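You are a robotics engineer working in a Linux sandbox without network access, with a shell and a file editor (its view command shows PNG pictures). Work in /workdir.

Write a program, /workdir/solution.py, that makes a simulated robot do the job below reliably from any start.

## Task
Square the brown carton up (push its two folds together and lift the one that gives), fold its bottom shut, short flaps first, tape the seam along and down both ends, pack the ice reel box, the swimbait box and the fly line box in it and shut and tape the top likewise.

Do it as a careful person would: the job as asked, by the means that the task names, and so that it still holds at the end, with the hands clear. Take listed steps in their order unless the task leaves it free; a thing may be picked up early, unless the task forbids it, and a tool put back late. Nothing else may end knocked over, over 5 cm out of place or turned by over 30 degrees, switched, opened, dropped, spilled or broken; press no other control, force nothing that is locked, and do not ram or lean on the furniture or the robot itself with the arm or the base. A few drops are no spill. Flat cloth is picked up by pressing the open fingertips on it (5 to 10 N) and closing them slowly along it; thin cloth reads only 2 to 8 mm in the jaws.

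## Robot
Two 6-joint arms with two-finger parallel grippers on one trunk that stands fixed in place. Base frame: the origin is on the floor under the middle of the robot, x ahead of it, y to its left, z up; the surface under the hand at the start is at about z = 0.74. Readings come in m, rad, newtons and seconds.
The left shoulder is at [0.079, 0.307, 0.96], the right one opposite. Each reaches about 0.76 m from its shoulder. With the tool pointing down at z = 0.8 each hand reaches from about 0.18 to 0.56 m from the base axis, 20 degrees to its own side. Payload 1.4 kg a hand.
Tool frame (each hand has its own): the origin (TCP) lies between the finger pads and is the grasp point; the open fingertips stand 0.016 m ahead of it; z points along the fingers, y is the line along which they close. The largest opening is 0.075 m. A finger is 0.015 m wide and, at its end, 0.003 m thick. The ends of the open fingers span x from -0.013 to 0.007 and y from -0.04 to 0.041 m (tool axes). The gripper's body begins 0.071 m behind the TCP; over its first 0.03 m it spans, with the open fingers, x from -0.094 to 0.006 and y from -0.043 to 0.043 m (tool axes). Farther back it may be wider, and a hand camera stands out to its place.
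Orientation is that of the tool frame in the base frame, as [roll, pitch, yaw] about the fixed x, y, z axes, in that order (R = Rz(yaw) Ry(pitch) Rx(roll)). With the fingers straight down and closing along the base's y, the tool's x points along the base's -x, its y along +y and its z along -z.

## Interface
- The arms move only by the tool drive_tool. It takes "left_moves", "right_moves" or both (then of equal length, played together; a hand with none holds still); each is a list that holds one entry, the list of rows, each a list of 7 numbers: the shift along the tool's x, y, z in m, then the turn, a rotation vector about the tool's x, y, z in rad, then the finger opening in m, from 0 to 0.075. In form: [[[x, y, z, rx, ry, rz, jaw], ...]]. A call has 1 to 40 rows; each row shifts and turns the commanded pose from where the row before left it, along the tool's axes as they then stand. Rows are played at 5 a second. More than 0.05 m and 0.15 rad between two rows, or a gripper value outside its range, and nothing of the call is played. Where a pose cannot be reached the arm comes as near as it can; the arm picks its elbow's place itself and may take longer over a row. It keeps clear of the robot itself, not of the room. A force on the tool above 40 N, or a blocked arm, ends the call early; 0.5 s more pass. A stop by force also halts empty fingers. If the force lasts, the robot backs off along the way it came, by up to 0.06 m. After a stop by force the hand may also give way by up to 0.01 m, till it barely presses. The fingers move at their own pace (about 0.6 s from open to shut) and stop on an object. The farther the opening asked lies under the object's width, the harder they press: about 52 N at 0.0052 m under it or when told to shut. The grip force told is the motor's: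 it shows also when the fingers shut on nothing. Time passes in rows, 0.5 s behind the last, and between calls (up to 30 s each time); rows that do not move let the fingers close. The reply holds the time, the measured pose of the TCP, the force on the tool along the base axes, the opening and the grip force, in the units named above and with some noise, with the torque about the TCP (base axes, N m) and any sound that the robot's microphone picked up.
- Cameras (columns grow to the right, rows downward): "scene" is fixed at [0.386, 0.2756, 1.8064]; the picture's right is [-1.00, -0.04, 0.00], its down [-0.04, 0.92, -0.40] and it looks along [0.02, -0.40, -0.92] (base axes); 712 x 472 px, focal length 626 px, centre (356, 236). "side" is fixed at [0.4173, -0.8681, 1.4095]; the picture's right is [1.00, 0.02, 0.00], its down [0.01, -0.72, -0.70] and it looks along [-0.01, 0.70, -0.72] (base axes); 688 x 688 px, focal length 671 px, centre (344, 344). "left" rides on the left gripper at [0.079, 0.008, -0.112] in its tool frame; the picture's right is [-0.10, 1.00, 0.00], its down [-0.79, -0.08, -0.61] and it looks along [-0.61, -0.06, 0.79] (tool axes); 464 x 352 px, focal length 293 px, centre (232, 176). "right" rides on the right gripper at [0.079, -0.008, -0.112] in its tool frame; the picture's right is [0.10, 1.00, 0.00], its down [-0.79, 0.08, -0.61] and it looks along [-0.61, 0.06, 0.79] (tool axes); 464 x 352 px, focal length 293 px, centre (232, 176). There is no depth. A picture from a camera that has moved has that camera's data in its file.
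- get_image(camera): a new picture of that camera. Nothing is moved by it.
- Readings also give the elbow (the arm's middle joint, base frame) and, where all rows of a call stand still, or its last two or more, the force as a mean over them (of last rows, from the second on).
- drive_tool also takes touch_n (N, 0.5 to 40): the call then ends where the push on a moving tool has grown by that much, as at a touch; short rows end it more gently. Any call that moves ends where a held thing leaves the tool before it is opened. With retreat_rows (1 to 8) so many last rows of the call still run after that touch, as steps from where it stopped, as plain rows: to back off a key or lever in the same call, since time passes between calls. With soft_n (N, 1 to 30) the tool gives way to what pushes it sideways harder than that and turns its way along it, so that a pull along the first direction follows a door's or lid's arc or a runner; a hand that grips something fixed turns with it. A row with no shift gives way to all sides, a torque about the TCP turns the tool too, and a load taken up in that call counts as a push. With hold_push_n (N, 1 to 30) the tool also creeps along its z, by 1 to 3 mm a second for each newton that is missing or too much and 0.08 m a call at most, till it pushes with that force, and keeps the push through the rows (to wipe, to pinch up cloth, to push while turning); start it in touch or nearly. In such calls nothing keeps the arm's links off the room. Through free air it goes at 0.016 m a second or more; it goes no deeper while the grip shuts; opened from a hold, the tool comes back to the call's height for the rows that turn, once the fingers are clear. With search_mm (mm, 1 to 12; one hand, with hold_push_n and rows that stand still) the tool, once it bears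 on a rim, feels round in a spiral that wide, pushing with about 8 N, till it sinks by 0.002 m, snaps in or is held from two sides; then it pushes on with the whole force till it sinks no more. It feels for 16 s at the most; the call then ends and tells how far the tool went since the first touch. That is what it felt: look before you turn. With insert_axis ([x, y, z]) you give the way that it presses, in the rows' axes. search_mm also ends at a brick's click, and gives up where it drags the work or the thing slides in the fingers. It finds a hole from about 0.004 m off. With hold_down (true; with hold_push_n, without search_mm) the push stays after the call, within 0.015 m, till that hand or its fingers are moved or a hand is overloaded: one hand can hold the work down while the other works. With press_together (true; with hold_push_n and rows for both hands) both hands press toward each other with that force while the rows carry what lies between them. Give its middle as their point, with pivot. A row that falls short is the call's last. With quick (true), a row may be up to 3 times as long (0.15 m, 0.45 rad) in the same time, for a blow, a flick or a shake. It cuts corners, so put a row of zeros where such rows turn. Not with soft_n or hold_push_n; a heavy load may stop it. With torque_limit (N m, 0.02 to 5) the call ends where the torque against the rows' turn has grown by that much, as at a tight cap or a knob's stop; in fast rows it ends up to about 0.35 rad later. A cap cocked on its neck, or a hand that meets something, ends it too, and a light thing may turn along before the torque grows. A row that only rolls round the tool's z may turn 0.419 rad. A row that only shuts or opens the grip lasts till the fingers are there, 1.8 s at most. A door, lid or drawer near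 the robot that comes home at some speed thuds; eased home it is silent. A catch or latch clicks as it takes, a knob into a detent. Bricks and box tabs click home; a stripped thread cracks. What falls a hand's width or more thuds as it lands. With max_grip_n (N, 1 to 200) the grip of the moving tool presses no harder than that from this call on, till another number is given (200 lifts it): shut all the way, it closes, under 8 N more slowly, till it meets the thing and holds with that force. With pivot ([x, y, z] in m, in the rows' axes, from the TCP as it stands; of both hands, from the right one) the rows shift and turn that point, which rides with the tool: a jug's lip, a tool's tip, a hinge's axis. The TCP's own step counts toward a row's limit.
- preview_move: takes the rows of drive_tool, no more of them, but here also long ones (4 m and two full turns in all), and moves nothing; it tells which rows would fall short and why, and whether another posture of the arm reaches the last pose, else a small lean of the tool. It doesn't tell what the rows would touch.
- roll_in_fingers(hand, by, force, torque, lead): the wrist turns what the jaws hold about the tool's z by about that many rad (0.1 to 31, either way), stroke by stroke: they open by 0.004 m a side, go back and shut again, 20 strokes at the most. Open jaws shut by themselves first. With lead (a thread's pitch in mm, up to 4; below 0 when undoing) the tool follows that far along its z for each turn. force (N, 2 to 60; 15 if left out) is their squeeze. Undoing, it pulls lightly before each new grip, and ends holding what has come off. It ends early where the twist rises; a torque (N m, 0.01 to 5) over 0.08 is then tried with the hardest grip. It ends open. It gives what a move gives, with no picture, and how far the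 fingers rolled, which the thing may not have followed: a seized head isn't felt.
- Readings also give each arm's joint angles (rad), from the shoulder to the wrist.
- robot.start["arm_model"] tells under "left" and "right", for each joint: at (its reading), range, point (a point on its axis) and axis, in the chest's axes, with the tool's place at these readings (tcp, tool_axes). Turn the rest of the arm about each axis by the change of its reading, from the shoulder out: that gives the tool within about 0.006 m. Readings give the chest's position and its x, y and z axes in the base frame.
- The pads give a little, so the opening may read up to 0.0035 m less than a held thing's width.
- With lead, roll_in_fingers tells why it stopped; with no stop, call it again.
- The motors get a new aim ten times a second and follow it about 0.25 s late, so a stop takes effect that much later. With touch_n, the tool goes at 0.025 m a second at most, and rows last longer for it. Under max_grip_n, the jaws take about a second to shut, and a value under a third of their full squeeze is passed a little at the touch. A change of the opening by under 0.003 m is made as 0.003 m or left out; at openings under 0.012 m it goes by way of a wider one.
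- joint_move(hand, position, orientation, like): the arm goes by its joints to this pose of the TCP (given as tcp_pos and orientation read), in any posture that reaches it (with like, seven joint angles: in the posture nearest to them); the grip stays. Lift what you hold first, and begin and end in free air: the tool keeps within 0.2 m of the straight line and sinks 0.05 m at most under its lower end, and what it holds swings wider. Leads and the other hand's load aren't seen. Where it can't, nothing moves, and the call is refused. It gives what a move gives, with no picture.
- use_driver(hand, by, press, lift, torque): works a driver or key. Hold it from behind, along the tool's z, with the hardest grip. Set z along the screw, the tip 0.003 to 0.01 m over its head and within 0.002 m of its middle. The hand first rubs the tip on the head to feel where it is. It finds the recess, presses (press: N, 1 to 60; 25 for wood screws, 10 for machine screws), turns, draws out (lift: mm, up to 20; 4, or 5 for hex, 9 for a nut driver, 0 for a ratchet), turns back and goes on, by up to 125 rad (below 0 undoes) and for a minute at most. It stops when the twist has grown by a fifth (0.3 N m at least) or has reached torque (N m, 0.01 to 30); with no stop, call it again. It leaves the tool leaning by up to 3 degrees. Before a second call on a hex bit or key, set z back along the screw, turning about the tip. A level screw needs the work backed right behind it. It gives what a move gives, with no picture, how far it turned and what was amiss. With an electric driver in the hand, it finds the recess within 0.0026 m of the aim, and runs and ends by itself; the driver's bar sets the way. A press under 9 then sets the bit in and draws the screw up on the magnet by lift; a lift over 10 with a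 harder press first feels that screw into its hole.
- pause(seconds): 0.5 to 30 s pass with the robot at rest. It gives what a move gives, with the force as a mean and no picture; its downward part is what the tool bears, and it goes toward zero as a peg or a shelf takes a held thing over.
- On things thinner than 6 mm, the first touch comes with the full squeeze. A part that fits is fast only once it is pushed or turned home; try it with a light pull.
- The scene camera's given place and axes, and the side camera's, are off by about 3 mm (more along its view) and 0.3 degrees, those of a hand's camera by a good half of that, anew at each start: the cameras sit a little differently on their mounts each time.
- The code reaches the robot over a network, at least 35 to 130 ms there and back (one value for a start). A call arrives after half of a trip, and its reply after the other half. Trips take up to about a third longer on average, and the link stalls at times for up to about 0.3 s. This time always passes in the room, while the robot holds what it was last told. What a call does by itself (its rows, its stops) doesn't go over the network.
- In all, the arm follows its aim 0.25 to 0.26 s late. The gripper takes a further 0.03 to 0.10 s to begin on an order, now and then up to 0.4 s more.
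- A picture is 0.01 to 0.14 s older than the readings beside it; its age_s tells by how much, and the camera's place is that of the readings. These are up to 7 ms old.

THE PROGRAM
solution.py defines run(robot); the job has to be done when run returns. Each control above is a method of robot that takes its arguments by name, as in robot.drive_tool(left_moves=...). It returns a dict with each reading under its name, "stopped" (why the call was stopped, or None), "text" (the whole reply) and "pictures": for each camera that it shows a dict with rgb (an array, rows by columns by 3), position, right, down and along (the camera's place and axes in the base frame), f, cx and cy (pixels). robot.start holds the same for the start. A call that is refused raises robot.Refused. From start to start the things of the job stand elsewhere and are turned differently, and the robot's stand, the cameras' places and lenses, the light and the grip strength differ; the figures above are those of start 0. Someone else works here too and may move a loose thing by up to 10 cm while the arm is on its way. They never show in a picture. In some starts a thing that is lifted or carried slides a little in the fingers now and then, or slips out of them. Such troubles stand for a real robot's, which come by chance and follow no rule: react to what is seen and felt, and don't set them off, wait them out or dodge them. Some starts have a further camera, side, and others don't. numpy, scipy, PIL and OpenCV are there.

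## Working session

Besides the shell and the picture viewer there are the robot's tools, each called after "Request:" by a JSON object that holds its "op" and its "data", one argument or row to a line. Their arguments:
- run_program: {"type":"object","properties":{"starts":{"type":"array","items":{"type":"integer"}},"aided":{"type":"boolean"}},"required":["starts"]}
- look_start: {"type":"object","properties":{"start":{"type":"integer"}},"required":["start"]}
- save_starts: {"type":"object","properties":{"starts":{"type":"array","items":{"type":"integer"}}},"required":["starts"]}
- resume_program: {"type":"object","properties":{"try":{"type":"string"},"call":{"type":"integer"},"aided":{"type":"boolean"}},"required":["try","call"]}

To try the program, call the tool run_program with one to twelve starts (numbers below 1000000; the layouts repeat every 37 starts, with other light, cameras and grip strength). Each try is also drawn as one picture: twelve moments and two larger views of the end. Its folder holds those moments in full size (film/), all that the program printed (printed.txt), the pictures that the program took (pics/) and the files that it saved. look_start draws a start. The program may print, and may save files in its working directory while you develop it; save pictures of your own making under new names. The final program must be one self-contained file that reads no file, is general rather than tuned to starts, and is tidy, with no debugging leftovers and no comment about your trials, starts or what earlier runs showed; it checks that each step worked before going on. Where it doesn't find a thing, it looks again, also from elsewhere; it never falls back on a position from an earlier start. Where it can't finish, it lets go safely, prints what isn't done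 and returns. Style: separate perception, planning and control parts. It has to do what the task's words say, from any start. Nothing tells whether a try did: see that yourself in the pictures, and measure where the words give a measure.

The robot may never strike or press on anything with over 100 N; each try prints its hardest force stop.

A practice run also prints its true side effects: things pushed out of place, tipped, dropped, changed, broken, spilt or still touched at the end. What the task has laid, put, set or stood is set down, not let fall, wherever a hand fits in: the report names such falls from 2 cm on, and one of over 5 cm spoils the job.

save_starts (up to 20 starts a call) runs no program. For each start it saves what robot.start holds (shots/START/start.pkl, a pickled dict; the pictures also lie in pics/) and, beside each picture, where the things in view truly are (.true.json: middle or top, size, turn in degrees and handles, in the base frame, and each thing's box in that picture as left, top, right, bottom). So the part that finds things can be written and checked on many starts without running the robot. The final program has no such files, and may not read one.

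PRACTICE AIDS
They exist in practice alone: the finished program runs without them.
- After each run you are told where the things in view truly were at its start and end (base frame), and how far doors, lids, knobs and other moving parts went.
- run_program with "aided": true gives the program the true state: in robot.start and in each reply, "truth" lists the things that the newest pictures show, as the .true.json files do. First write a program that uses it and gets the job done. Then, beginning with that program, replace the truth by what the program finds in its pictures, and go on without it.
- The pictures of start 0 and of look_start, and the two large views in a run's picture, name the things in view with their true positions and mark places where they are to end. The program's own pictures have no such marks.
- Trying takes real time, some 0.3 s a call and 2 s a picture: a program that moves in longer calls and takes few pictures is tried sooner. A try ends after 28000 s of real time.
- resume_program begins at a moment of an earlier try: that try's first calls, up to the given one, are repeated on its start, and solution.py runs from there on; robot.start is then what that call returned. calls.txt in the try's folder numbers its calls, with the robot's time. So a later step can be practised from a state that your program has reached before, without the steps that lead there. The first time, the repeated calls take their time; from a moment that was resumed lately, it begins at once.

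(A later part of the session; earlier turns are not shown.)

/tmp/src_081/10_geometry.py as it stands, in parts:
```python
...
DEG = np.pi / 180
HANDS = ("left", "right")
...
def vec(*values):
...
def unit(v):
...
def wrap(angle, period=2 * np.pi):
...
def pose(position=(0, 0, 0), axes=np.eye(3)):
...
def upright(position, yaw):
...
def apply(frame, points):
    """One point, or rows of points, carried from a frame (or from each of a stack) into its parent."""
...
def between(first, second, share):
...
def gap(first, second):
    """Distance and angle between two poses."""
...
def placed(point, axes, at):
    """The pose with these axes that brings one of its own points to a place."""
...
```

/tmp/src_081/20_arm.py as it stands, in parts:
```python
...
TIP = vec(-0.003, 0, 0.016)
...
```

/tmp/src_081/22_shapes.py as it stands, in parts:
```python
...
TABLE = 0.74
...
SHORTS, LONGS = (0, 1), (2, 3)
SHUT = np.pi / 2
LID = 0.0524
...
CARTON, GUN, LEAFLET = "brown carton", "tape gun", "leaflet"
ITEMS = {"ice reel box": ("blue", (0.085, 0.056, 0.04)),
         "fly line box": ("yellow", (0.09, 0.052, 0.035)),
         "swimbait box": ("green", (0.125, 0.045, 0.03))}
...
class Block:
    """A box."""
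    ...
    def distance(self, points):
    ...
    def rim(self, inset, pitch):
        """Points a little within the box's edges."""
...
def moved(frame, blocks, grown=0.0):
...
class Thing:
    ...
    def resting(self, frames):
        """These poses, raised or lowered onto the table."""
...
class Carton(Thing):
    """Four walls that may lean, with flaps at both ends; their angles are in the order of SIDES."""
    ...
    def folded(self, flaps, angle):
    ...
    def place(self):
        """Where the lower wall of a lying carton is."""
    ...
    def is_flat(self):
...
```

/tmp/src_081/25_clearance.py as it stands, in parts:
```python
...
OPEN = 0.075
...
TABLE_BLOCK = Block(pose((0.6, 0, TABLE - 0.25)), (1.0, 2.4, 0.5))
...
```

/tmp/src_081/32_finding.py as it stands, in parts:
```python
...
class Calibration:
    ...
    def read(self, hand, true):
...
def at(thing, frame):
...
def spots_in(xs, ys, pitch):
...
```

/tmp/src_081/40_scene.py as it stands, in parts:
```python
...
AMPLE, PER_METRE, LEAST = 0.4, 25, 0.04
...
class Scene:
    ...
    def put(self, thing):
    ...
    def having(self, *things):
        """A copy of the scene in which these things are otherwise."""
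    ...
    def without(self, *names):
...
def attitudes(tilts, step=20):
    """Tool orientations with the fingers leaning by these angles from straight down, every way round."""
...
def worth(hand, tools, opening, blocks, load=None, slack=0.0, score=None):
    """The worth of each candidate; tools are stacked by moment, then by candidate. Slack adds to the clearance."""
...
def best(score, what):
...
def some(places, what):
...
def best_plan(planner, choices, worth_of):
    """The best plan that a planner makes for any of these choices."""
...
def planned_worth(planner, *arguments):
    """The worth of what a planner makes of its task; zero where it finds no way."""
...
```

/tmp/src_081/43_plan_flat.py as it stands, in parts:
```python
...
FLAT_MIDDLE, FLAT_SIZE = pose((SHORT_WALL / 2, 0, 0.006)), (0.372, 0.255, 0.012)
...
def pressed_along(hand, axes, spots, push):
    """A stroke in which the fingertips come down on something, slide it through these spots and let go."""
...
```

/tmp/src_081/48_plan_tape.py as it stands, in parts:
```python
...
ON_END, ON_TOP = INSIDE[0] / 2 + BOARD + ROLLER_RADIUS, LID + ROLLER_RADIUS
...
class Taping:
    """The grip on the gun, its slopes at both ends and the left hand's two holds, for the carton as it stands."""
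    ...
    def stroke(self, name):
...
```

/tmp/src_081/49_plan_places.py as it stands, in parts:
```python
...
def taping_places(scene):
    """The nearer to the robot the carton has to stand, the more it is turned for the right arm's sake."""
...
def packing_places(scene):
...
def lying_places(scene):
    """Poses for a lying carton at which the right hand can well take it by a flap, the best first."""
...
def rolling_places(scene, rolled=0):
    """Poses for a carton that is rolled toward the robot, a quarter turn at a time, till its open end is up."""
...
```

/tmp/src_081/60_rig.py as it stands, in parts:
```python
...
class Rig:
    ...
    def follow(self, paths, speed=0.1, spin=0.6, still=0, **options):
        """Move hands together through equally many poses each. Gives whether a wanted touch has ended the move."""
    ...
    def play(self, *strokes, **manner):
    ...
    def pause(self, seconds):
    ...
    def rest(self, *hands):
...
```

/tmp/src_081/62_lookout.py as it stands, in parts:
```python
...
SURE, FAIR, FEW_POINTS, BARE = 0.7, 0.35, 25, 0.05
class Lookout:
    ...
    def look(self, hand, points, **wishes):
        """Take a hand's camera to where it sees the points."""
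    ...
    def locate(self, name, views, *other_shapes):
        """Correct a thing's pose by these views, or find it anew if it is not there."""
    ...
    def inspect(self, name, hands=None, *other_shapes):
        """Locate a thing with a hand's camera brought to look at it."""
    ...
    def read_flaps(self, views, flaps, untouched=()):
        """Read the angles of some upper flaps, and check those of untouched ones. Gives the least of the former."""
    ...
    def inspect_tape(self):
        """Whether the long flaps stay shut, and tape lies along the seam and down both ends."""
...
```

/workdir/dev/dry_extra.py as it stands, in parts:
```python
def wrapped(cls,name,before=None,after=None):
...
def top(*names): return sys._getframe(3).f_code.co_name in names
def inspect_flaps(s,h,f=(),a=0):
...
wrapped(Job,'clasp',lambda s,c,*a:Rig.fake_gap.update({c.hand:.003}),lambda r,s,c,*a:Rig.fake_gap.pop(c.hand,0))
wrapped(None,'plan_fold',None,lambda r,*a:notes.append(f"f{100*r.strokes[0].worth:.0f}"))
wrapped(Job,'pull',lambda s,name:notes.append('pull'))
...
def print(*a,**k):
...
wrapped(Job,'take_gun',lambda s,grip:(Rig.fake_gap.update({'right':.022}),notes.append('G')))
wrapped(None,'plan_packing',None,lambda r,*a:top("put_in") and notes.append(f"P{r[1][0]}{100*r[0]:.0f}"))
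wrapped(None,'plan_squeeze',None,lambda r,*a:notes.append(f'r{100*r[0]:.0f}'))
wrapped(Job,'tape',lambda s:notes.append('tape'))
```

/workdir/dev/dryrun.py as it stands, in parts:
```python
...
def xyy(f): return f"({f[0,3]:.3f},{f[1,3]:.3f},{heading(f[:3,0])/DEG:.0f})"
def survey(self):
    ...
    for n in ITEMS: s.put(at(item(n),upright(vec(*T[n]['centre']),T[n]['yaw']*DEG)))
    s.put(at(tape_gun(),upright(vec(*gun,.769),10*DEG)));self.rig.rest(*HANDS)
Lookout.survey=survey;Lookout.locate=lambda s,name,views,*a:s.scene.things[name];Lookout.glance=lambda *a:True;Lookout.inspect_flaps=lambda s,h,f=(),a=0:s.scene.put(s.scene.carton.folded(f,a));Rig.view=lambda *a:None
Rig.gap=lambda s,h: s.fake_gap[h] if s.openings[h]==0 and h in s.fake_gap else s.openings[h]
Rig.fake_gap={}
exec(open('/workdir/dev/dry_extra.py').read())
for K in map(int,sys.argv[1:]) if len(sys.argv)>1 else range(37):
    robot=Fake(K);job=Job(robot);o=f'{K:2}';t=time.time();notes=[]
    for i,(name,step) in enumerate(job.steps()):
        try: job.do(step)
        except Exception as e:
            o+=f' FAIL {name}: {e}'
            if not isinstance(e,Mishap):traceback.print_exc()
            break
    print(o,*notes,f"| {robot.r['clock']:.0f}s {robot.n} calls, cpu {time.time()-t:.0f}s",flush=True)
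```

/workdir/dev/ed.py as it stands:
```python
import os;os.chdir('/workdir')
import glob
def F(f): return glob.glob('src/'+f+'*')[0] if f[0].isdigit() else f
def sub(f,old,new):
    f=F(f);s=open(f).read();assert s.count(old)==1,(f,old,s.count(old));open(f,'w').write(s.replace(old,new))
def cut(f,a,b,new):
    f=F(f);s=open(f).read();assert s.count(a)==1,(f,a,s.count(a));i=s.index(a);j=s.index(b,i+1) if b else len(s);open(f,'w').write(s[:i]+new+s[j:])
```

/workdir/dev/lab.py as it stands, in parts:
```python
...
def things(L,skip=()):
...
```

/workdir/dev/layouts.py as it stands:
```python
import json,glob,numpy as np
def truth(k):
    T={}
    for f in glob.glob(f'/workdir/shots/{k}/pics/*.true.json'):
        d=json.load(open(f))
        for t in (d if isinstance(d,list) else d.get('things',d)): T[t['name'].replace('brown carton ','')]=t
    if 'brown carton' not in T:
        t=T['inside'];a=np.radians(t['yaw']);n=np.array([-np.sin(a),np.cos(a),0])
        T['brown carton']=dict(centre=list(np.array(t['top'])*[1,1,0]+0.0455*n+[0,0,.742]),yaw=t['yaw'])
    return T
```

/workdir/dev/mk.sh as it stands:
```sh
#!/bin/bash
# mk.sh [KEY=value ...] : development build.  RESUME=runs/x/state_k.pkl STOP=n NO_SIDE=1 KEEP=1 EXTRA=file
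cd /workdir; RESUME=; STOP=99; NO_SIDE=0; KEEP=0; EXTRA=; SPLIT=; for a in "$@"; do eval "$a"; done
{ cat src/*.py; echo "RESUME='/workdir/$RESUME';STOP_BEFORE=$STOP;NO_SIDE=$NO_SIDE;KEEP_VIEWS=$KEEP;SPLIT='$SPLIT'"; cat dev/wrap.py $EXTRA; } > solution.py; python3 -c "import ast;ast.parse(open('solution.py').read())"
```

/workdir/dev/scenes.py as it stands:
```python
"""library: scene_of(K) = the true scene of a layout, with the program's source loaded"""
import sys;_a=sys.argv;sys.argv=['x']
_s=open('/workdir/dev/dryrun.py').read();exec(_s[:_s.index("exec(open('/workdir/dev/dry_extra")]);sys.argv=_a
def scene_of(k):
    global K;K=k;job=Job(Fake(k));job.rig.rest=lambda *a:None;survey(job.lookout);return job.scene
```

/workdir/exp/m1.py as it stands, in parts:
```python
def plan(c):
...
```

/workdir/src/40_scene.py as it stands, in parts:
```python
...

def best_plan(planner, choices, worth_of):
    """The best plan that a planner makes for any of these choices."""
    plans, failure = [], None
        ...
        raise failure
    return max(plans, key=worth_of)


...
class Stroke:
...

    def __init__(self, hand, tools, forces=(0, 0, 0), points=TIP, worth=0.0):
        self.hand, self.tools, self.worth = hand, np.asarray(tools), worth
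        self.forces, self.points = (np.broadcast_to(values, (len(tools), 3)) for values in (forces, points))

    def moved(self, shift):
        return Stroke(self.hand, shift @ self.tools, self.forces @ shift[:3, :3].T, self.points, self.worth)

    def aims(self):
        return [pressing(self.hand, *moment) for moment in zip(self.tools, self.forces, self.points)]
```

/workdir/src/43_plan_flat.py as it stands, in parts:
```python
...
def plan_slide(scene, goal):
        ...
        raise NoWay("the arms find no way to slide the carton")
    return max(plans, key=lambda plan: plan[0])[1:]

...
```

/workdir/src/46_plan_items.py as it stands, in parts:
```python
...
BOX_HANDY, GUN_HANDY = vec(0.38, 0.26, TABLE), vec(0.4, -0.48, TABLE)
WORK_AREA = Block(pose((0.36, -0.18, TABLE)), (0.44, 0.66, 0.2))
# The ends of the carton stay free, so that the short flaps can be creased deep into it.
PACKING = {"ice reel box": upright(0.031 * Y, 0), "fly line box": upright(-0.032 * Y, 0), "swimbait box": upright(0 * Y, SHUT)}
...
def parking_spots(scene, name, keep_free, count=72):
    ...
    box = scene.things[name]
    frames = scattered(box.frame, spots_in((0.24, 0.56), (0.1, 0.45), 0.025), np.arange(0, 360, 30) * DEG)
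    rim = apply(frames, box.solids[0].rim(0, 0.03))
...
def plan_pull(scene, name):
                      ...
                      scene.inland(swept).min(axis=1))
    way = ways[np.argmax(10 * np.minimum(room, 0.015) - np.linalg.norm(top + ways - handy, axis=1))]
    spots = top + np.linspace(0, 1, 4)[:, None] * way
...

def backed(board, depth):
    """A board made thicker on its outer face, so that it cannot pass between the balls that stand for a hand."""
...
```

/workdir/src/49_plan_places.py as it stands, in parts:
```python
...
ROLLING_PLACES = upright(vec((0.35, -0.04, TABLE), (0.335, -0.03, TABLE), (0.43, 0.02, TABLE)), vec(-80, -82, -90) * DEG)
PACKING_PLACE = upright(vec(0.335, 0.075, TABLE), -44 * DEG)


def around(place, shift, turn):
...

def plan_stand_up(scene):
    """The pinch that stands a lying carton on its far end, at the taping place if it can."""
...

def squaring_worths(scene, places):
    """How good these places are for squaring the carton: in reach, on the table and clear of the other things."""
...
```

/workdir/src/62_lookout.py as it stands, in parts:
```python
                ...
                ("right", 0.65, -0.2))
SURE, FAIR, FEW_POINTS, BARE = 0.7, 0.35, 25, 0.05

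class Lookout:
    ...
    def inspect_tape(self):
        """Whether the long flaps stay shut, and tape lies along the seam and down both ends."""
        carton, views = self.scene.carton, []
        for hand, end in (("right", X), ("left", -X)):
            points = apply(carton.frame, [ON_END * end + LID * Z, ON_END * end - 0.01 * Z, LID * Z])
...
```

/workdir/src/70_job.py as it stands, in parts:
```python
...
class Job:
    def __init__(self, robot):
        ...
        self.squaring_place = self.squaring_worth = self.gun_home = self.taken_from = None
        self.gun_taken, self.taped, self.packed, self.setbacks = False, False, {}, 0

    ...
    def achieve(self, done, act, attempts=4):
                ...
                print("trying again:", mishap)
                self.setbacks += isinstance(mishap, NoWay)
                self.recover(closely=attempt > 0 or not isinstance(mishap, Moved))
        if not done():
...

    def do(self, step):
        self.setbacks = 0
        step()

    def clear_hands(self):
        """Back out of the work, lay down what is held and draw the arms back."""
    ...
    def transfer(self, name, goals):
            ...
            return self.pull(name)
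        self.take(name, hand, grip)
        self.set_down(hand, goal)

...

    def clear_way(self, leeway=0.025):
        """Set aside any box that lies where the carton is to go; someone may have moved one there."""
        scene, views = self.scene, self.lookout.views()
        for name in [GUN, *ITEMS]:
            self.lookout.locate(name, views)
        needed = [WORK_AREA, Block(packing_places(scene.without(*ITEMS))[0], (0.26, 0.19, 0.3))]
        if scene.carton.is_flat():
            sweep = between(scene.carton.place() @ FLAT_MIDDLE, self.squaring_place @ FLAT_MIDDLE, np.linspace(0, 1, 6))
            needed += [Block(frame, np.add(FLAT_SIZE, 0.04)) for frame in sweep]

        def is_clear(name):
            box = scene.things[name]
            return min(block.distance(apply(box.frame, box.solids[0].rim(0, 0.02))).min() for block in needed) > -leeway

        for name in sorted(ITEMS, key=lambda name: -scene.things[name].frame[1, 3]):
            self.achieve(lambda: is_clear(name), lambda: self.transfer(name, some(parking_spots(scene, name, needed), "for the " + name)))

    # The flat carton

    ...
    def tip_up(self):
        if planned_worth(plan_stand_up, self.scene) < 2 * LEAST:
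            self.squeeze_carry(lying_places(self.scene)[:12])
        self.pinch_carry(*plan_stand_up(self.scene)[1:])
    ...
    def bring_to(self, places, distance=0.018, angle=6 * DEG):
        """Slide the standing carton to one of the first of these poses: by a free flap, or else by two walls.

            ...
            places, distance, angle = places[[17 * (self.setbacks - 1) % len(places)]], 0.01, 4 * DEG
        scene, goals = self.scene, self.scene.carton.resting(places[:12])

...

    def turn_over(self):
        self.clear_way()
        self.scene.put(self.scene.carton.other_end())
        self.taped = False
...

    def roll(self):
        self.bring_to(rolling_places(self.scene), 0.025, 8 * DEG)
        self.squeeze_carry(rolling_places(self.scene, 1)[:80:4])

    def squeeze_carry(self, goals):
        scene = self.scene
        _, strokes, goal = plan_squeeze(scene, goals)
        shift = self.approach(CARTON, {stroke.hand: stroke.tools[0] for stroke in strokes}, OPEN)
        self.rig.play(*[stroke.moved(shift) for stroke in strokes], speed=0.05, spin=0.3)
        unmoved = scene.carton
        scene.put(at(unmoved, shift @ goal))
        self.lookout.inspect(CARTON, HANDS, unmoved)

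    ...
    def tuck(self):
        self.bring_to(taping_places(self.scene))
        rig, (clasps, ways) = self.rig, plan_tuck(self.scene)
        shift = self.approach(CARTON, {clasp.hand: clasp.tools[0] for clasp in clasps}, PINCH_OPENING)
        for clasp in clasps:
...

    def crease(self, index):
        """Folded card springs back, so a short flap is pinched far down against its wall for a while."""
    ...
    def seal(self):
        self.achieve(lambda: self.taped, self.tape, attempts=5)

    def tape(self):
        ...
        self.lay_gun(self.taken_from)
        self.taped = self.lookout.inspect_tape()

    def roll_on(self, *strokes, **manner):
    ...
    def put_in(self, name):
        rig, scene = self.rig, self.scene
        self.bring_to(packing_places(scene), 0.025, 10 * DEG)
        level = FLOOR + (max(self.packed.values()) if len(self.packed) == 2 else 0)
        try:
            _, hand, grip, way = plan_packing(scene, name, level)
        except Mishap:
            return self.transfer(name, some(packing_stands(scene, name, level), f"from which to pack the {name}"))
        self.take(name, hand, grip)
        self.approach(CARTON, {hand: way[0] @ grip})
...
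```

```bash
cd /workdir && cat > /tmp/e2.py <<'EOF'
exec(open('/workdir/dev/ed.py').read())
sub('40','''def best_plan(planner, choices, worth_of):
    """The best plan that a planner makes for any of these choices."""''','''def best_plan(planner, choices):
    """The best plan that a planner makes for any of these choices. A plan begins with its worth."""''')
sub('40','return max(plans, key=worth_of)','return max(plans, key=lambda plan: plan[0])')
sub('40','''forces=(0, 0, 0), points=TIP, worth=0.0):
        self.hand, self.tools, self.worth = hand, np.asarray(tools), worth''','''forces=(0, 0, 0), points=TIP):
        self.hand, self.tools = hand, np.asarray(tools)''')
sub('40',', self.points, self.worth)',', self.points)')
open(F('48'),'a').write('''def plan_taping(scene):
    taping = Taping(scene)
    return taping.worth, taping


''')
sub('49','''def plan_stand_up(scene):''','''def best_place(scene, places, planner):
    """Of the carton's present pose and some places spread widely, the one that suits a piece of work best."""
    frames = [scene.carton.frame, *scene.carton.resting(places[::len(places) // 20 + 1])]
    worths = vec(*[planned_worth(planner, scene.having(at(scene.carton, frame))) for frame in frames])
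    return frames[np.argmax(np.minimum(worths, 0.16) - 0.3 * gap(np.array(frames), frames[0])[0])]


def plan_stand_up(scene):''')
sub('70','''        self.gun_taken, self.taped, self.packed, self.setbacks = False, False, {}, 0''','''        self.gun_taken, self.taped, self.packed = False, False, {}''')
sub('70','''                self.setbacks += isinstance(mishap, NoWay)
''','')
sub('70','''    def do(self, step):
        self.setbacks = 0
        step()

''','')
sub('70','job.do(step)','step()')
cut('70','''        """Slide the standing carton to one of the first''','        scene, goals = self.scene, self.scene.carton.resting(places[:12])','''        """Slide the standing carton to one of the first of these poses: by a free flap, or else by two walls."""
''')
sub('70','''    def turn_over(self):
        self.clear_way()
''','''    def plan_at(self, places, planner, *tolerances):
        """Plan work on the carton at the first of some places; if the arms are cramped there, at the best of the others."""
        self.bring_to(places, *tolerances)
        if planned_worth(planner, self.scene) < 1.5 * LEAST:
            self.bring_to(best_place(self.scene, places, planner)[None], 0.008, 3 * DEG)
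        return planner(self.scene)[1:]

    def turn_over(self):
        self.clear_way()
        with contextlib.suppress(Stuck):
            self.park(functools.partial(is_handy, self.scene))
''')
cut('70','    def roll(self):','    # Flaps','''    def roll(self):
        places = rolling_places(self.scene)
        self.squeeze_carry(*self.plan_at(places, plan_roll, 0.025, 8 * DEG))

    def squeeze_carry(self, strokes, goal):
        shift = self.approach(CARTON, {stroke.hand: stroke.tools[0] for stroke in strokes}, OPEN)
        self.rig.play(*[stroke.moved(shift) for stroke in strokes], speed=0.05, spin=0.3)
        unmoved = self.scene.carton
        self.scene.put(at(unmoved, shift @ goal))
        self.lookout.inspect(CARTON, HANDS, unmoved)

''')
sub('70','self.squeeze_carry(lying_places(self.scene)[:12])','self.squeeze_carry(*plan_squeeze(self.scene, lying_places(self.scene)[:12])[1:])')
sub('49','''def squaring_worths(scene, places):''','''def plan_roll(scene):
    return plan_squeeze(scene, rolling_places(scene, 1)[:80:4])


def squaring_worths(scene, places):''')
sub('70','''        self.bring_to(taping_places(self.scene))
        rig, (clasps, ways) = self.rig, plan_tuck(self.scene)
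''','''        rig, (clasps, ways) = self.rig, self.plan_at(taping_places(self.scene), plan_tuck)
''')
cut('70','''        self.bring_to(taping_places(self.scene))
        rig, fold = ''','    def crease(self','''        strokes, comes, leaves = self.plan_at(taping_places(self.scene), functools.partial(plan_fold, index=index))
        shift, back = self.approach(CARTON, comes, 0), int(SPRINGS_TO * len(strokes[0].tools))
        self.rig.play(*[stroke.moved(shift) for stroke in strokes], speed=0.04, spin=0.4)
        self.rig.pause(4)
        self.rig.follow({stroke.hand: shift @ [*stroke.tools[:back - 1:-1], leaves[stroke.hand]] for stroke in strokes}, 0.06)
        self.lookout.inspect_flaps(strokes[0].hand, [index], SPRINGS_TO * BENDS[index])

''')
sub('70','''        self.bring_to(taping_places(self.scene))
        clasp = plan_straddle(self.scene, index)
''','''        clasp, = self.plan_at(taping_places(self.scene), functools.partial(plan_straddle, index=index))
''')
sub('70','''        self.achieve(lambda: self.taped, self.tape, attempts=5)''','''        self.achieve(lambda: self.taped and self.lookout.inspect_tape(), self.tape, attempts=5)''')
sub('70','''        self.bring_to(taping_places(self.scene))
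        rig, taping = self.rig, Taping(self.scene)
''','''        rig, (taping,) = self.rig, self.plan_at(taping_places(self.scene), plan_taping)
''')
sub('70','''        self.taped = self.lookout.inspect_tape()
''','')
cut('70','''        rig, scene = self.rig, self.scene
        self.bring_to(packing_places(scene)''','        self.take(name, hand, grip)\n        self.approach(CARTON','''        rig, scene = self.rig, self.scene
        level = FLOOR + (max(self.packed.values()) if len(self.packed) == 2 else 0)
        planner, tolerances = functools.partial(plan_packing, name=name, level=level), (0.025, 10 * DEG)
        self.bring_to(packing_places(scene), *tolerances)
        if not planned_worth(planner, scene) and (stands := packing_stands(scene, name, level)):
            return self.transfer(name, stands)
        hand, grip, way = self.plan_at(packing_places(scene), planner, *tolerances)
''')
cut('70','    def clear_way(self','    # The flat carton','''    def clear_way(self, leeway=0.025):
        """Set aside any box that lies where the carton is to go; someone may have moved one there."""
        views = self.lookout.views()
        for name in [GUN, *ITEMS]:
            self.lookout.locate(name, views)
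        self.park(lambda name: intrusion(self.scene.things[name], needed_room(self.scene, self.squaring_place)) < leeway)

    def park(self, lies_well):
        """Take the boxes that fail a test to where they are out of the way and in easy reach."""
        scene, needed = self.scene, needed_room(self.scene, self.squaring_place)
        for name in sorted(ITEMS, key=lambda name: -scene.things[name].frame[1, 3]):
            self.achieve(lambda: lies_well(name),
                         lambda: self.transfer(name, some(parking_spots(scene, name, needed), "for the " + name)))

''')
sub('49','''def best_place(scene''','''def needed_room(scene, squaring_place):
    """The blocks of air that the carton and the hands will take up."""
    blocks = [WORK_AREA, Block(packing_places(scene.without(*ITEMS))[0], (0.26, 0.19, 0.3))]
    if scene.carton.is_flat():
        sweep = between(scene.carton.place() @ FLAT_MIDDLE, squaring_place @ FLAT_MIDDLE, np.linspace(0, 1, 6))
        blocks += [Block(frame, np.add(FLAT_SIZE, 0.04)) for frame in sweep]
    return blocks


def intrusion(box, blocks):
    return -min(block.distance(apply(box.frame, box.solids[0].rim(0, 0.02))).min() for block in blocks)


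def is_handy(scene, name):
    """Whether a box can well be taken once the open carton stands at its packing place."""
    later = scene.having(Carton(0, lower=[SHUT] * 4, frame=packing_places(scene.without(*ITEMS))[0]))
    return any(np.any(picks(later, name, hand)[1] > 3 * LEAST) for hand in HANDS)


def best_place(scene''')
sub('46','''WORK_AREA = Block(pose((0.36, -0.18, TABLE)), (0.44, 0.66, 0.2))
''','')
sub('49','''PACKING_PLACE = upright(vec(0.335, 0.075, TABLE), -44 * DEG)
''','''PACKING_PLACE = upright(vec(0.335, 0.075, TABLE), -44 * DEG)
WORK_AREA = Block(pose((0.36, -0.18, TABLE)), (0.44, 0.66, 0.2))
''')
cut('62','''        carton, views = self.scene.carton, []
        for hand, end in''',None,'''        self.rig.rest(*HANDS)
        carton, views = self.scene.carton, self.views()
        for hand, end in (("right", X), ("left", -X)):
            points = apply(carton.frame, [ON_END * end + LID * Z, ON_END * end - 0.01 * Z, LID * Z])
            views.append(self.look(hand, points, facing=carton.frame[:3, :3] @ unit(end + 0.2 * Z), distance=0.26))
        self.locate(CARTON, views)
        if self.read_flaps(views, LONGS) < STAYS_SHUT:
            self.inspect_flaps("right", LONGS, SHUT)
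        if self.scene.carton.upper[list(LONGS)].min() < STAYS_SHUT:
            return False
        self.scene.put(self.scene.carton.folded(range(4), SHUT))
        return not np.any(tape_contrasts(views, self.scene.carton) < BARE)


''')
sub('62','SURE, FAIR, FEW_POINTS, BARE = 0.7, 0.35, 25, 0.05','SURE, FAIR, FEW_POINTS, BARE, STAYS_SHUT = 0.7, 0.35, 25, 0.05, 66 * DEG')
sub('dev/wrap.py','job.do(step)','step()')
sub('dev/dryrun.py','job.do(step)','step()')
sub('dev/dry_extra.py',"""wrapped(None,'plan_fold',None,lambda r,*a:notes.append(f"f{100*r.strokes[0].worth:.0f}"))""","""wrapped(None,'plan_fold',None,lambda r,*a,**k:top('plan_at') and notes.append(f"f{100*r[0]:.0f}"))
wrapped(None,'best_place',None,lambda r,*a:notes.append('BEST'+xyy(r)))
wrapped(None,'plan_taping',None,lambda r,*a:top('plan_at') and notes.append(f"t{100*r[0]:.0f}"))""")
sub('dev/dry_extra.py','lambda r,*a:top("put_in") and','lambda r,*a,**k:top("put_in","plan_at") and')
sub('dev/dry_extra.py',"lambda r,*a:notes.append(f'r{100*r[0]:.0f}')","lambda r,*a:sys._getframe(4).f_code.co_name=='plan_at' and notes.append(f'r{100*r[0]:.0f}')")
EOF
python3 /tmp/e2.py; tail -c 300 src/48_plan_tape.py; grep -n "def top" dev/dry_extra.py; (python3 dev/dryrun.py 12 20 28 > /tmp/d1.txt 2>&1 & python3 dev/dryrun.py 34 3 29 > /tmp/d2.txt 2>&1; wait); cat /tmp/d1.txt /tmp/d2.txt
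```

```text
op(self, index, tool):
        """How far the left fingertips of a tool at this pose are over the shut carton's top."""
        return apply(inverse(self.scene.carton.frame) @ tool, self.holds[index][1])[2] - LID


def plan_taping(scene):
    taping = Taping(scene)
    return taping.worth, taping


9:def top(*names): return sys._getframe(3).f_code.co_name in names
Traceback (most recent call last):
  File "/workdir/dev/dryrun.py", line 27, in <module>
    try: step()
         ~~~~^^
  File "/tmp/dry_src_6012.py", line 2947, in pack
    self.achieve(lambda: name in self.packed, lambda: self.put_in(name), attempts=6)
    ~~~~~~~~~~~~^^^^^^^^^^^^^^^^^^^^^^^^^^^^^^^^^^^^^^^^^^^^^^^^^^^^^^^^^^^^^^^^^^^^
  File "/tmp/dry_src_6012.py", line 2569, in achieve
    raise Stuck("too many attempts have failed")
Stuck: too many attempts have failed
12 FAIL packing the fly line box: too many attempts have failed Ts Ti S sq pr f35 f29 f22 f11 tape t24 G G S r23 r24 pl Pl13 Pl20 Tf pull [no reach the fly line box] Tf pull [no reach the fly line box] Tf pull [no reach the fly line box] Tf pull [no reach the fly line box] Tf pull [no reach the fly line box] Tf pull [no reach the fly line box] | 523s 195 calls, cpu 65s
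20 Ts S sq pr f35 f29 f22 f6 tape t28 G G S r24 r23 pl Pl16 Pl17 Pl15 Pl16 Pl21 Pl22 pl f39 f29 f22 f12 tape t24 G G | 767s 263 calls, cpu 75s
28 S sq pr f35 f29 f22 f6 tape t28 G G Ts pull S r24 r23 pl Pl13 Pl19 Pl14 Pl22 Pl21 Pl21 pl f39 f29 f22 f12 tape t24 G G | 763s 259 calls, cpu 75s
34 Ts Ti S sq pr f35 f29 f22 f11 tape t24 G G Tf pull Tf pull S r23 r24 pl Pl13 Pl20 Pl10 Pl19 Pl19 Pl19 pl f39 f31 f22 f12 tape t24 G G | 775s 277 calls, cpu 80s
 3 Ti S sq pr f35 f29 f22 f11 tape t24 G G Tf S r23 r24 pl Pl13 Pl20 Pl10 Pl17 Pl19 Pl19 pl f39 f29 f22 f12 tape t24 G G | 768s 271 calls, cpu 70s
29 Ts Ti S sq pr f35 f29 f22 f11 tape t24 G G [there is no place for the fly line box] [there is no place for the fly line box] [there is no place for the fly line box] [there is no place for the fly line box] S r23 r24 pl Pl13 Pl20 Tf pull Tf Pl10 Pl17 Pl19 Pl19 pl f39 f31 f22 f12 tape t24 G G | 848s 302 calls, cpu 70s
```

```bash
cd /workdir && cat /tmp/dbg.py; cat > /tmp/f3.py <<'EOF'
exec(open('/workdir/dev/scenes.py').read())
for k in (12,29,34,28,3):
    sc=scene_of(k); o=f'{k:2} carton {xyy(sc.carton.place())} leaf {xyy(sc.things[LEAFLET].frame)} table {sc.table[:2,2]}'
    later = sc.having(Carton(0, lower=[SHUT] * 4, frame=packing_places(sc.without(*ITEMS))[0]))
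    for n in ITEMS:
        w=[max(picks(s,n,h)[1],default=0) for s in (sc,later) for h in HANDS]
        o+=f' {n[0]}{xyy(sc.things[n].frame)} {np.round(100*np.array(w))}'
    print(o)
EOF
python3 /tmp/f3.py
```

```text
import sys,pickle,copy
K=int(sys.argv[1]);STEP=int(sys.argv[2])
src=open('/workdir/dev/dryrun.py').read().split('for K in map')[0]
exec(src)
robot=Fake(K);job=Job(robot);notes=[]
for i,(name,step) in enumerate(job.steps()):
    if i==STEP: break
    step()
s=job.scene
pickle.dump(({n:(t.frame) for n,t in s.things.items()},s.table,(s.carton.lean,s.carton.upper,s.carton.lower)),open(f'/tmp/sc_{K}_{STEP}.pkl','wb'))
print(notes);print({n:xyy(t.frame) for n,t in s.things.items()})
12 carton (0.460,-0.230,-54) leaf (0.755,-0.350,-11) table [ 0.3  -0.38] i(0.444,-0.024,14) [40. 40.  0.  0.] f(0.664,-0.047,0) [ 0. 26.  0. 26.] s(0.473,0.074,161) [40. 40.  0.  0.]
29 carton (0.524,-0.171,-87) leaf (0.791,-0.219,1) table [ 0.3  -0.38] i(0.404,0.059,-111) [40. 40.  0.  0.] f(0.660,0.001,163) [40.  0.  0.  0.] s(0.574,0.136,-4) [40.  0. 27.  0.]
34 carton (0.462,-0.180,-80) leaf (0.665,-0.214,13) table [ 0.3  -0.43] i(0.438,0.042,-73) [40. 40.  0.  0.] f(0.695,0.133,84) [0 0 0 0] s(0.539,0.193,119) [40.  0. 40.  0.]
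28 carton (0.307,-0.014,-86) leaf (0.659,-0.061,5) table [ 0.2  -0.57] i(0.363,0.247,-10) [40.  0. 40.  0.] f(0.471,0.290,97) [39.  0. 39.  0.] s(0.582,0.224,-98) [0 0 0 0]
 3 carton (0.522,-0.019,-105) leaf (0.770,-0.136,-1) table [ 0.3  -0.53] i(0.389,0.238,14) [40. 35. 40.  0.] f(0.743,0.189,152) [10.  0. 10.  0.] s(0.551,0.292,-155) [40.  0. 40.  0.]
```

```bash
cd /workdir && cat > /tmp/e3.py <<'EOF'
exec(open('/workdir/dev/ed.py').read())
cut('46','''    way = ways[np.argmax(10 *''','def backed','''    axes, blocks = attitudes(range(0, 61, 10), 20), scene.blocks(name) + [TABLE_BLOCK]
    gains = 10 * np.minimum(room, 0.015) - np.linalg.norm(top + ways - handy, axis=1)

    def pull(choice):
        hand, k = choice
        spots = top + np.linspace(0, 1, 4)[:, None] * ways[k]
        score = worth(hand, [placed(TIP, axes, spot) for spot in (spots[0] + 0.03 * Z, spots[0], spots[-1])], 0, blocks)
        score -= 0.5 * np.maximum(np.abs(axes[:, 2, 0]) - 0.45, 0)
        return min(score.max(), 0.2) + 4 * gains[k], pressed_along(hand, axes[best(score, "reach the " + name)], spots, push)

    return best_plan(pull, itertools.product(HANDS, np.argsort(-gains)[:6]))[1]


''')
sub('46','spots_in((0.24, 0.56), (0.1, 0.45), 0.025)','spots_in((0.24, 0.62), (0.1, 0.45), 0.025)')
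sub('49','''    return any(np.any(picks(later, name, hand)[1] > 3 * LEAST) for hand in HANDS)''','''    return np.any(picks(later, name, "left")[1] > 3 * LEAST)''')
sub('49','"""Whether a box can well be taken once','"""Whether the left hand can well take a box once')
sub('70','''            self.achieve(lambda: lies_well(name),
                         lambda: self.transfer(name, some(parking_spots(scene, name, needed), "for the " + name)))''','''            self.achieve(lambda: lies_well(name), lambda: self.transfer(name, parking_spots(scene, name, needed)))''')
EOF
python3 /tmp/e3.py; (python3 dev/dryrun.py 12 29 > /tmp/d1.txt 2>&1 & python3 dev/dryrun.py 34 26  > /tmp/d2.txt 2>&1; wait); cat /tmp/d1.txt /tmp/d2.txt; sed -n 100,135p runs/081_start31/log.txt | grep -v "   fit" | cut -c1-260; grep -n "PRINT\|=====" runs/081_start7/log.txt | cut -c1-150
```

```text
12 Ts Ti S sq pr f35 f29 f22 f11 tape t24 G G Tf S r23 r24 pl Pl13 Pl20 Pl8 Pl13 Pl19 Pl19 pl f39 f31 f22 f12 tape t24 G G | 773s 280 calls, cpu 78s
29 Ts Ti S sq pr f35 f29 f22 f11 tape t24 G G Tf S r23 r24 pl Pl13 Pl20 Tf Pl10 Pl17 Pl19 Pl19 pl f39 f31 f22 f12 tape t24 G G | 795s 288 calls, cpu 78s
34 Ts Ti S sq pr f35 f29 f22 f11 tape t24 G G Tf pull Tf pull S r23 r24 pl Pl10 Pl17 Pl9 Pl17 Pl12 Pl12 pl f39 f31 f22 f12 tape t24 G G | 774s 277 calls, cpu 82s
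26 Ti Tf Ts sq pr f35 f29 f22 f11 tape t24 G S r24 r23 pl Pl13 Pl21 Pl15 Pl16 Pl21 Pl21 pl f39 f31 f22 f12 tape t24 G | 755s 261 calls, cpu 79s
[95 164s] LOC swimbait box (0.491,0.327,0.755,169) ['sc', 'si'] err[0.2 3.  0. ] +0.2d tilt0 
[96 172s] approach:2571>travel | l[0.503 0.138 0.825] e[ 2. -0.  2.] 0.5d F[-2.  1.  0.] g75 
[99 172s] LOC fly line box (0.502,0.142,0.757,-112) ['sc', 'si', 'le'] err[-0.7  1.2  0.5] +0.4d tilt0 
[100 173s] take:2587 | l[0.502 0.138 0.769] e[ 1. -1.  1.] 0.4d F[ 0. -1.  1.] g75 w2? b 0 - 0 0 t 0 - 0 0 @0.409,-0.071,0.742 y-107 t0
[101 177s] fingers left 51.0mm 12.5N
[102 178s] take:2593 | l[0.501 0.139 0.79 ] e[-0. -0. -3.] 0.3d F[ 1.  0. -1.] g51 held[ 0. -2. -0.] w2? b 0 - 0 0 t 0 - 0 0 @0.409,-0.071,0.742 y-107 t0
[103 181s] set_down:2605>travel | l[0.438 0.223 0.788] e[ 1. -2. -5.] 0.5d F[ 1. -0. -2.] g51 held[-2. -2.  0.] 
[104 182s] set_down:2606 | l[0.439 0.223 0.767] e[ 2. -2.  0.] 0.5d F[ 3. -1.  6.] g51 H8:table-1 held[-2. -1. -1.] w2? b 0 - 0 0 t 0 - 0 0 @0.409,-0.071,0.742 y-107 t0
[105 184s] fingers left 75.0mm 0.0N
[106 186s] set_down:2610 | l[0.436 0.225 0.82 ] e[-1.  0. -3.] 0.6d F[ 0.  0. -1.] g75 w2? b 0 - 0 0 t 0 - 0 0 @0.409,-0.071,0.742 y-107 t0
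[109 186s] LOC fly line box (0.444,0.223,0.757,-171) ['sc', 'si', 'le'] err[0.  0.4 0.5] +0.6d tilt0 
[110 188s] approach:2571>travel | l[0.445 0.063 0.789] e[-1. -1.  0.] 0.3d F[-2. -0.  1.] g0 
[111 190s] approach:2571>travel | r[ 0.339 -0.31   0.799] e[ 3. -2. -4.] 0.9d F[ 1. -1. -2.] g75 
[112 191s] approach:2571>travel | r[ 0.336 -0.308  0.803] e[0. 0. 0.] 0.3d F[ 2. -1. -0.] g75 
[116 191s] LOC brown carton (0.387,-0.143,0.746,-107) ['sc', 'si', 'le', 'ri'] err[-0.9  0.1 -0.2] +0.2d lean-88.0 up[0. 0. 0. 0.]  w2 b 0 - 0 0 t 0 0 0 0 @0.409,-0.071,0.742 y-107 t0
[117 193s] square:2669 | l[0.445 0.062 0.751] e[-0. -1.  4.] 0.5d F[0. 1. 4.] g0 f0:table-4 | r[ 0.333 -0.308  0.767] e[-1.  0.  5.] 0.7d F[-0. -2. 13.] g75 f0:table-3 w2 b 0 - 0 0 t 0 0 0 0 @0.409,-0.071,0.742 y-107 t0
[119 203s] square:2672 | l[0.441 0.052 0.749] e[-1. -5. 12.] 3.3d F[ 1.  4. 12.] g0 f4:lw-3 f0:table-6 | r[ 0.378 -0.149  0.92 ] e[-6. -7.  1.] 1.5d F[-2. -2. -0.] g75 f0:bw-2 f0:rw-4 w85 b 0 - 0 0 t 0 0 0 0 @0.410,-0.063,0.744 y-107 t1
[120 205s] square:2673 | r[ 0.38  -0.139  0.915] e[-2. 11. 20.] 5.2d F[ 0. -1. 26.] g74 f0:rw-2 w92 b 0 - 0 0 t 0 0 0 0 @0.409,-0.063,0.743 y-107 t1
[121 207s] square:2674 | l[0.464 0.13  0.867] e[-1. -1. -4.] 0.5d F[-1.  0.  0.] g0 w94 b 0 - 0 0 t 0 0 0 0 @0.409,-0.063,0.742 y-107 t0
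[122 213s]    ! ['stopped in row 24 (right hand): the force on the tool passed its limit at 40 N (the readings are from after the stop); the commanded pose is now the measured one']
PRINT trying again: stopped in row 24 (right hand): the force on the tool passed its limit at 40 N (the readings are from after the stop); the commanded pose is now the measured one
[123 214s] withdraw:2301 | l[0.469 0.141 0.861] e[-0. -0.  0.] 0.0d F[0. 0. 0.] g0 f1:lw-2 f0:bw-3 | r[ 0.404 -0.042  0.869] e[0. 0. 0.] 0.0d F[0. 0. 5.] g75 f0:bw-2 f0:rw-4 w135 b -0 - 0 0 t -0 0 0 0 @0.406,-0.075,0.742 y-107 t0
[124 217s] clear_hands:2552>travel | l[0.152 0.533 0.962] e[1. 0. 2.] 0.7d F[0. 2. 0.] g0 
[125 220s] clear_hands:2552>travel | r[ 0.265 -0.44   0.958] e[-1.  1. -2.] 0.7d F[0. 0. 1.] g75 
[127 220s] LOC brown carton (0.420,-0.105,0.818,-100) ['sc', 'si'] err[ 0.1  1.4 -0.2] -0.1d lean-1.3 up[-0.  0.  0.  0.]  w89 b -0? 0 0 0 t -0? 0 0? 0 @0.420,-0.105,0.742 y-101 t0
[130 224s] inspect:2417>travel | r[ 0.323 -0.306  0.881] e[-0. -2. -4.] 0.4d F[ 0. -0. -0.] g75 
[131 225s] inspect:2417>travel | r[ 0.324 -0.304  0.885] e[0. 1. 1.] 0.4d F[ 0.  0. -1.] g75 
2:[1 1s] ===== 0 finding the things real=1
32:[33 82s] ===== 1 making room real=103
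78:[78 142s] ===== 2 laying the carton straight real=182
87:[90 161s] ===== 3 squaring the carton up real=207
113:[115 212s] ===== 4 standing the carton bottom up real=273
137:[135 248s] ===== 5 folding the bottom's short flaps real=323
204:[209 378s] ===== 6 folding the bottom's long flaps real=471
238:[246 446s] ===== 7 taping the bottom real=546
246:PRINT trying again: the tape gun has slipped out of the fingers
269:PRINT trying again: the arms find no way to move the tape gun
292:PRINT trying again: the arms find no way to move the tape gun
317:PRINT trying again: the arms find no way to move the tape gun
342:PRINT trying again: the arms find no way to move the tape gun
366:PRINT trying again: the arms find no way to move the tape gun
390:PRINT trying again: the arms find no way to move the tape gun
413:PRINT trying again: the arms find no way to move the tape gun
437:PRINT FAILED 7 taping the bottom Stuck('too many attempts have failed') achieve:2535<fetch_gun:2847<tape:2869<achieve:2529<seal:2863<do:2539
```

```bash
cd /workdir && for r in runs/08[01]_start*; do echo $r; grep -A3 "square:.* | l\[.*g0 .*w9\|square:2674" $r/log.txt | grep "| r\[\|stopped in" | grep -v "| l\[" | cut -c1-170; grep -B2 "===== 4" $r/log.txt | head -1 | grep -o "w[0-9]* b"; done; tail -5 runs/081_start7/calls.txt; bash dev/at.sh 081_start7 7; cat dev/at.sh
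```

```text
runs/080_start1
[112 196s] square:2651 | r[ 0.407 -0.035  0.865] e[-10. -13.  16.] 3.4d F[ 2. -5. 30.] g75 f0:bw-5 f1:rw-2 w135 b -0 0 0 0 t 0 0 0 0 @0.412,-0.072,0.742 y-105 t0
[114 210s] square:2653 | r[ 0.375 -0.178  0.942] e[ 1.  2. -1.] 0.5d F[0. 1. 0.] g75 w80 b -0 0 0 0 t 0 0 0 0 @0.411,-0.074,0.742 y-105 t0
w80 b
runs/080_start13
w83 b
runs/080_start19
[59 131s]    ! ['stopped in row 24 (right hand): the force on the tool passed its limit at 40 N (the readings are from after the stop); the commanded pose is now the meas
PRINT trying again: stopped in row 24 (right hand): the force on the tool passed its limit at 40 N (the readings are from after the stop); the commanded pose is now the m
runs/080_start2
runs/080_start3
w86 b
runs/080_start4
[106 186s] square:2651 | r[ 0.386 -0.039  0.864] e[-11. -12.  13.] 3.3d F[ 1. -5. 30.] g75 f0:bw-4 f1:rw-2 w135 b -0 0 0 0 t -0 0 0 0 @0.384,-0.074,0.742 y-109 t0
[108 200s] square:2653 | r[ 0.345 -0.183  0.943] e[ 0. -1. -2.] 0.1d F[ 0.  0. -0.] g75 w79 b -0 0 0 0 t -0 0 0 0 @0.383,-0.078,0.742 y-109 t0
w79 b
runs/081_start10
[104 181s] square:2675 | r[ 0.41  -0.041  0.866] e[ -9. -10.  12.] 2.1d F[ 1. -3. 19.] g75 f0:bw-2 f1:rw-4 w135 b -0 -0 0 0 t -0 -0 0 0 @0.414,-0.076,0.742 y-104 t0
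[106 194s] square:2677 | r[ 0.38  -0.187  0.943] e[-0.  0. -1.] 0.4d F[-1.  1.  0.] g75 w130 b -0 -0 0 0 t -0 -0 0 0 @0.414,-0.077,0.747 y-104 t3
w92 b
runs/081_start20
[76 151s] square:2675 | r[ 0.413 -0.008  0.867] e[-7. -5. 15.] 1.5d F[ 1. -4. 22.] g75 f1:bw-3 f1:rw-2 w135 b -0 0 0 0 t 0 0 0 0 @0.411,-0.043,0.742 y-110 t0
[78 165s] square:2677 | r[ 0.364 -0.151  0.939] e[-1.  2. -3.] 0.1d F[ 2.  0. -1.] g75 w84 b -0 0 0 0 t 0 0 0 0 @0.406,-0.058,0.742 y-110 t0
w84 b
runs/081_start31
[122 213s]    ! ['stopped in row 24 (right hand): the force on the tool passed its limit at 40 N (the readings are from after the stop); the commanded pose is now the mea
PRINT trying again: stopped in row 24 (right hand): the force on the tool passed its limit at 40 N (the readings are from after the stop); the commanded pose is now the m
runs/081_start7
[104 189s] square:2675 | r[ 0.404 -0.041  0.865] e[ -6. -14.  13.] 3.0d F[ 1. -4. 23.] g75 f0:bw-2 f1:rw-3 w135 b -0 -0 0 0 t 1 -0 0 0 @0.408,-0.075,0.742 y-102 t0
[106 203s] square:2677 | r[ 0.377 -0.182  0.942] e[ 0.  2. -1.] 0.5d F[-0.  0. -1.] g75 w85 b -0 -0 0 0 t 1 -0 0 0 @0.408,-0.075,0.742 y-102 t0
w85 b
runs/081_start8
[114 181s] square:2675 | r[ 0.413 -0.033  0.867] e[-9. -8. 13.] 1.9d F[ 0. -4. 19.] g75 f0:bw-3 f1:rw-3 w135 b -0 -0 0 0 t -0 -0 0 0 @0.413,-0.068,0.742 y-105 t0
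[116 195s] square:2677 | r[ 0.381 -0.18   0.943] e[ 0. -0. -2.] 0.5d F[ 2.  0. -0.] g75 w77 b -0 -0 0 0 t -0 -0 0 0 @0.413,-0.070,0.742 y-105 t0
[135 226s] square:2675 | r[ 0.415 -0.042  0.864] e[-5. -6. 10.] 1.6d F[-1. -8. 15.] g74 f0:bw-4 f0:rw-4 w135 b -0 -0 0 0 t -0 -0 0 0 @0.415,-0.060,0.745 y-105 t1
[137 239s] square:2677 | r[ 0.379 -0.187  0.943] e[ 1.  3. -2.] 0.4d F[-1.  1. -0.] g75 w79 b -0 -0 0 0 t -0 -0 0 0 @0.413,-0.063,0.742 y-105 t0
w79 b
runs/081_start9
[127 199s] square:2675 | r[ 0.417 -0.03   0.865] e[-8. -7. 12.] 2.5d F[ 0. -4. 18.] g75 f0:bw-1 f1:rw-4 w135 b -0 -0 0 0 t -0 -0 0 0 @0.419,-0.063,0.742 y-106 t0
[129 212s] square:2677 | r[ 0.381 -0.178  0.943] e[-1. -0. -1.] 0.8d F[-0. -1. -0.] g75 w77 b -0 -0 0 0 t -0 -0 0 0 @0.418,-0.066,0.742 y-106 t0
[148 244s] square:2675 | r[ 0.421 -0.04   0.863] e[-5. -8. 10.] 1.7d F[-2. -7. 13.] g74 f0:bw-5 f0:rw-5 w135 b -0 -0 0 0 t -0 -0 0 0 @0.419,-0.060,0.744 y-107 t1
[150 257s] square:2677 | r[ 0.382 -0.183  0.943] e[ 0.  2. -1.] 0.6d F[ 0.  1. -1.] g75 w79 b -0 -0 0 0 t -0 -0 0 0 @0.417,-0.062,0.742 y-107 t0
w79 b
369 623.2 s drive_tool
370 624.2 s drive_tool
371 624.3 s get_image
372 624.4 s get_image
373 624.5 s get_image
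081_start7 7 ['246', '446.3', 's', 'pause']
#!/bin/bash
# at.sh RUN STEP : the call at which to resume
d=$(ls -d /workdir/runs/$1*); python3 - "$d" "$2" <<'E'
import sys
d,k=sys.argv[1:]; t=1000*float(open(f'{d}/state_{k}.key').readline())
L=[l.split() for l in open(d+'/calls.txt')]; L=[l for l in L if len(l)>3 and l[3]=='pause']
print(d.split('/')[-1],k,min(L,key=lambda l:abs(float(l[1])-t)))
E
```

```bash
cd /workdir && bash dev/mk.sh STOP=8 && echo ok
```

```text
ok
```

Request:
{"op": "resume_program", "data": {
  "try": "081_start7",
  "call": 246,
  "aided": true
}}

```text
start 7: the program ran to its end; ended at 644 s after 115 calls; force stops 0; side effects: none; picture: runs/082_start7/film.png
truly, at the start (base frame, m): ice reel box middle [0.281, 0.12, 0.76], turned 81.0 degrees; brown carton inside top [0.281, -0.25, 0.818], turned -47.0 degrees; swimbait box middle [0.391, 0.06, 0.755], turned -91.0 degrees; fly line box middle [0.483, 0.015, 0.757], turned 31.0 degrees; brown carton back wall middle [0.416, -0.329, 0.751], turned to 178.0 degrees (shut 90.0, open 0.0); brown carton back bottom flap middle [0.351, -0.39, 0.751], turned to 0.0 degrees (shut 90.0, open 0.0); brown carton right wall middle [0.44, -0.355, 0.744], turned to 2.0 degrees (shut 90.0, open 0.0); brown carton right bottom flap middle [0.378, -0.413, 0.744], turned to -0.0 degrees (shut 90.0, open 0.0); brown carton back top flap middle [0.481, -0.268, 0.751], turned to 0.0 degrees (shut 90.0, open 0.0); brown carton front bottom flap middle [0.249, -0.28, 0.742], turned to 0.0 degrees (shut 90.0, open 0.0); brown carton left wall middle [0.29, -0.194, 0.748], turned to 2.0 degrees (shut 90.0, open 0.0); brown carton right top flap middle [0.502, -0.296, 0.744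], turned to -0.0 degrees (shut 90.0, open 0.0); brown carton left bottom flap middle [0.228, -0.252, 0.748], turned to 0.0 degrees (shut 90.0, open 0.0); brown carton front top flap middle [0.378, -0.159, 0.742], turned to 0.0 degrees (shut 90.0, open 0.0); brown carton left top flap middle [0.352, -0.136, 0.748], turned to 0.0 degrees (shut 90.0, open 0.0); red tape gun middle [0.364, -0.596, 0.769], turned 10.0 degrees
truly, at the end (base frame, m): brown carton middle [0.488, -0.135, 0.866], turned 141.0 degrees; ice reel box middle [0.366, 0.249, 0.76], turned 141.0 degrees; brown carton inside top [0.44, -0.195, 0.911], turned 141.0 degrees; swimbait box middle [0.47, 0.298, 0.755], turned -31.0 degrees; fly line box middle [0.267, 0.302, 0.757], turned 61.0 degrees; brown carton right wall middle [0.35, -0.123, 0.866], turned to 87.4 degrees (shut 90.0, open 0.0); brown carton right top flap middle [0.35, -0.123, 0.782], turned to -0.0 degrees (shut 90.0, open 0.0); brown carton right bottom flap middle [0.379, -0.148, 0.913], turned to 90.0 degrees (shut 90.0, open 0.0); brown carton left bottom flap middle [0.496, -0.237, 0.913], turned to 90.3 degrees (shut 90.0, open 0.0); brown carton left wall middle [0.525, -0.263, 0.866], turned to 87.4 degrees (shut 90.0, open 0.0); brown carton front bottom flap middle [0.464, -0.165, 0.917], turned to 90.3 degrees (shut 90.0, open 0.0); brown carton front top flap middle [0.487, -0.136, 0.778], turned to 1.9 degrees (shut 90.0, open 0.0); brown carton back bottom flap middle [0.411, -0.221, 0.917], turned to 90.3 degrees (shut 90.0, open 0.0); brown carton back wall middle [0.387, -0.251, 0.866], turned to 92.6 degrees (shut 90.0, open 0.0); brown carton left top flap middle [0.524, -0.262, 0.782], turned to 1.1 degrees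 (shut 90.0, open 0.0); brown carton back top flap middle [0.387, -0.251, 0.778], turned to -0.4 degrees (shut 90.0, open 0.0)
truly, parts that move: brown carton back wall turns from 90 (shut) to 0 (open) degrees: 178 at the start, 45 to 178 on the way, 92.6 at the end; brown carton back bottom flap turns from 90 (shut) to 0 (open) degrees: 0 at the start, 0 to 90.4 on the way, 90.3 at the end; brown carton right wall turns from 90 (shut) to 0 (open) degrees: 2 at the start, 2 to 135 on the way, 87.4 at the end; brown carton right bottom flap turns from 90 (shut) to 0 (open) degrees: -0 at the start, -0 to 146.1 on the way, 90 at the end; brown carton back top flap turns from 90 (shut) to 0 (open) degrees: 0 at the start, -1 to 2.5 on the way, -0.4 at the end; brown carton front bottom flap turns from 90 (shut) to 0 (open) degrees: 0 at the start, 0 to 90.3 on the way, 90.3 at the end; brown carton left wall turns from 90 (shut) to 0 (open) degrees: 2 at the start, 2 to 135 on the way, 87.4 at the end; brown carton right top flap turns from 90 (shut) to 0 (open) degrees: -0 at the start, -0 to -0 on the way, -0 at the end
state 081_start7/state_7.pkl 0.001
trying again: the tape gun has slipped out of the fingers
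end call 361 t=644 real=292 w87 b 90 90 90 90 t 1 -0 2 -0 @0.488,-0.135,0.866 y141 t90
```

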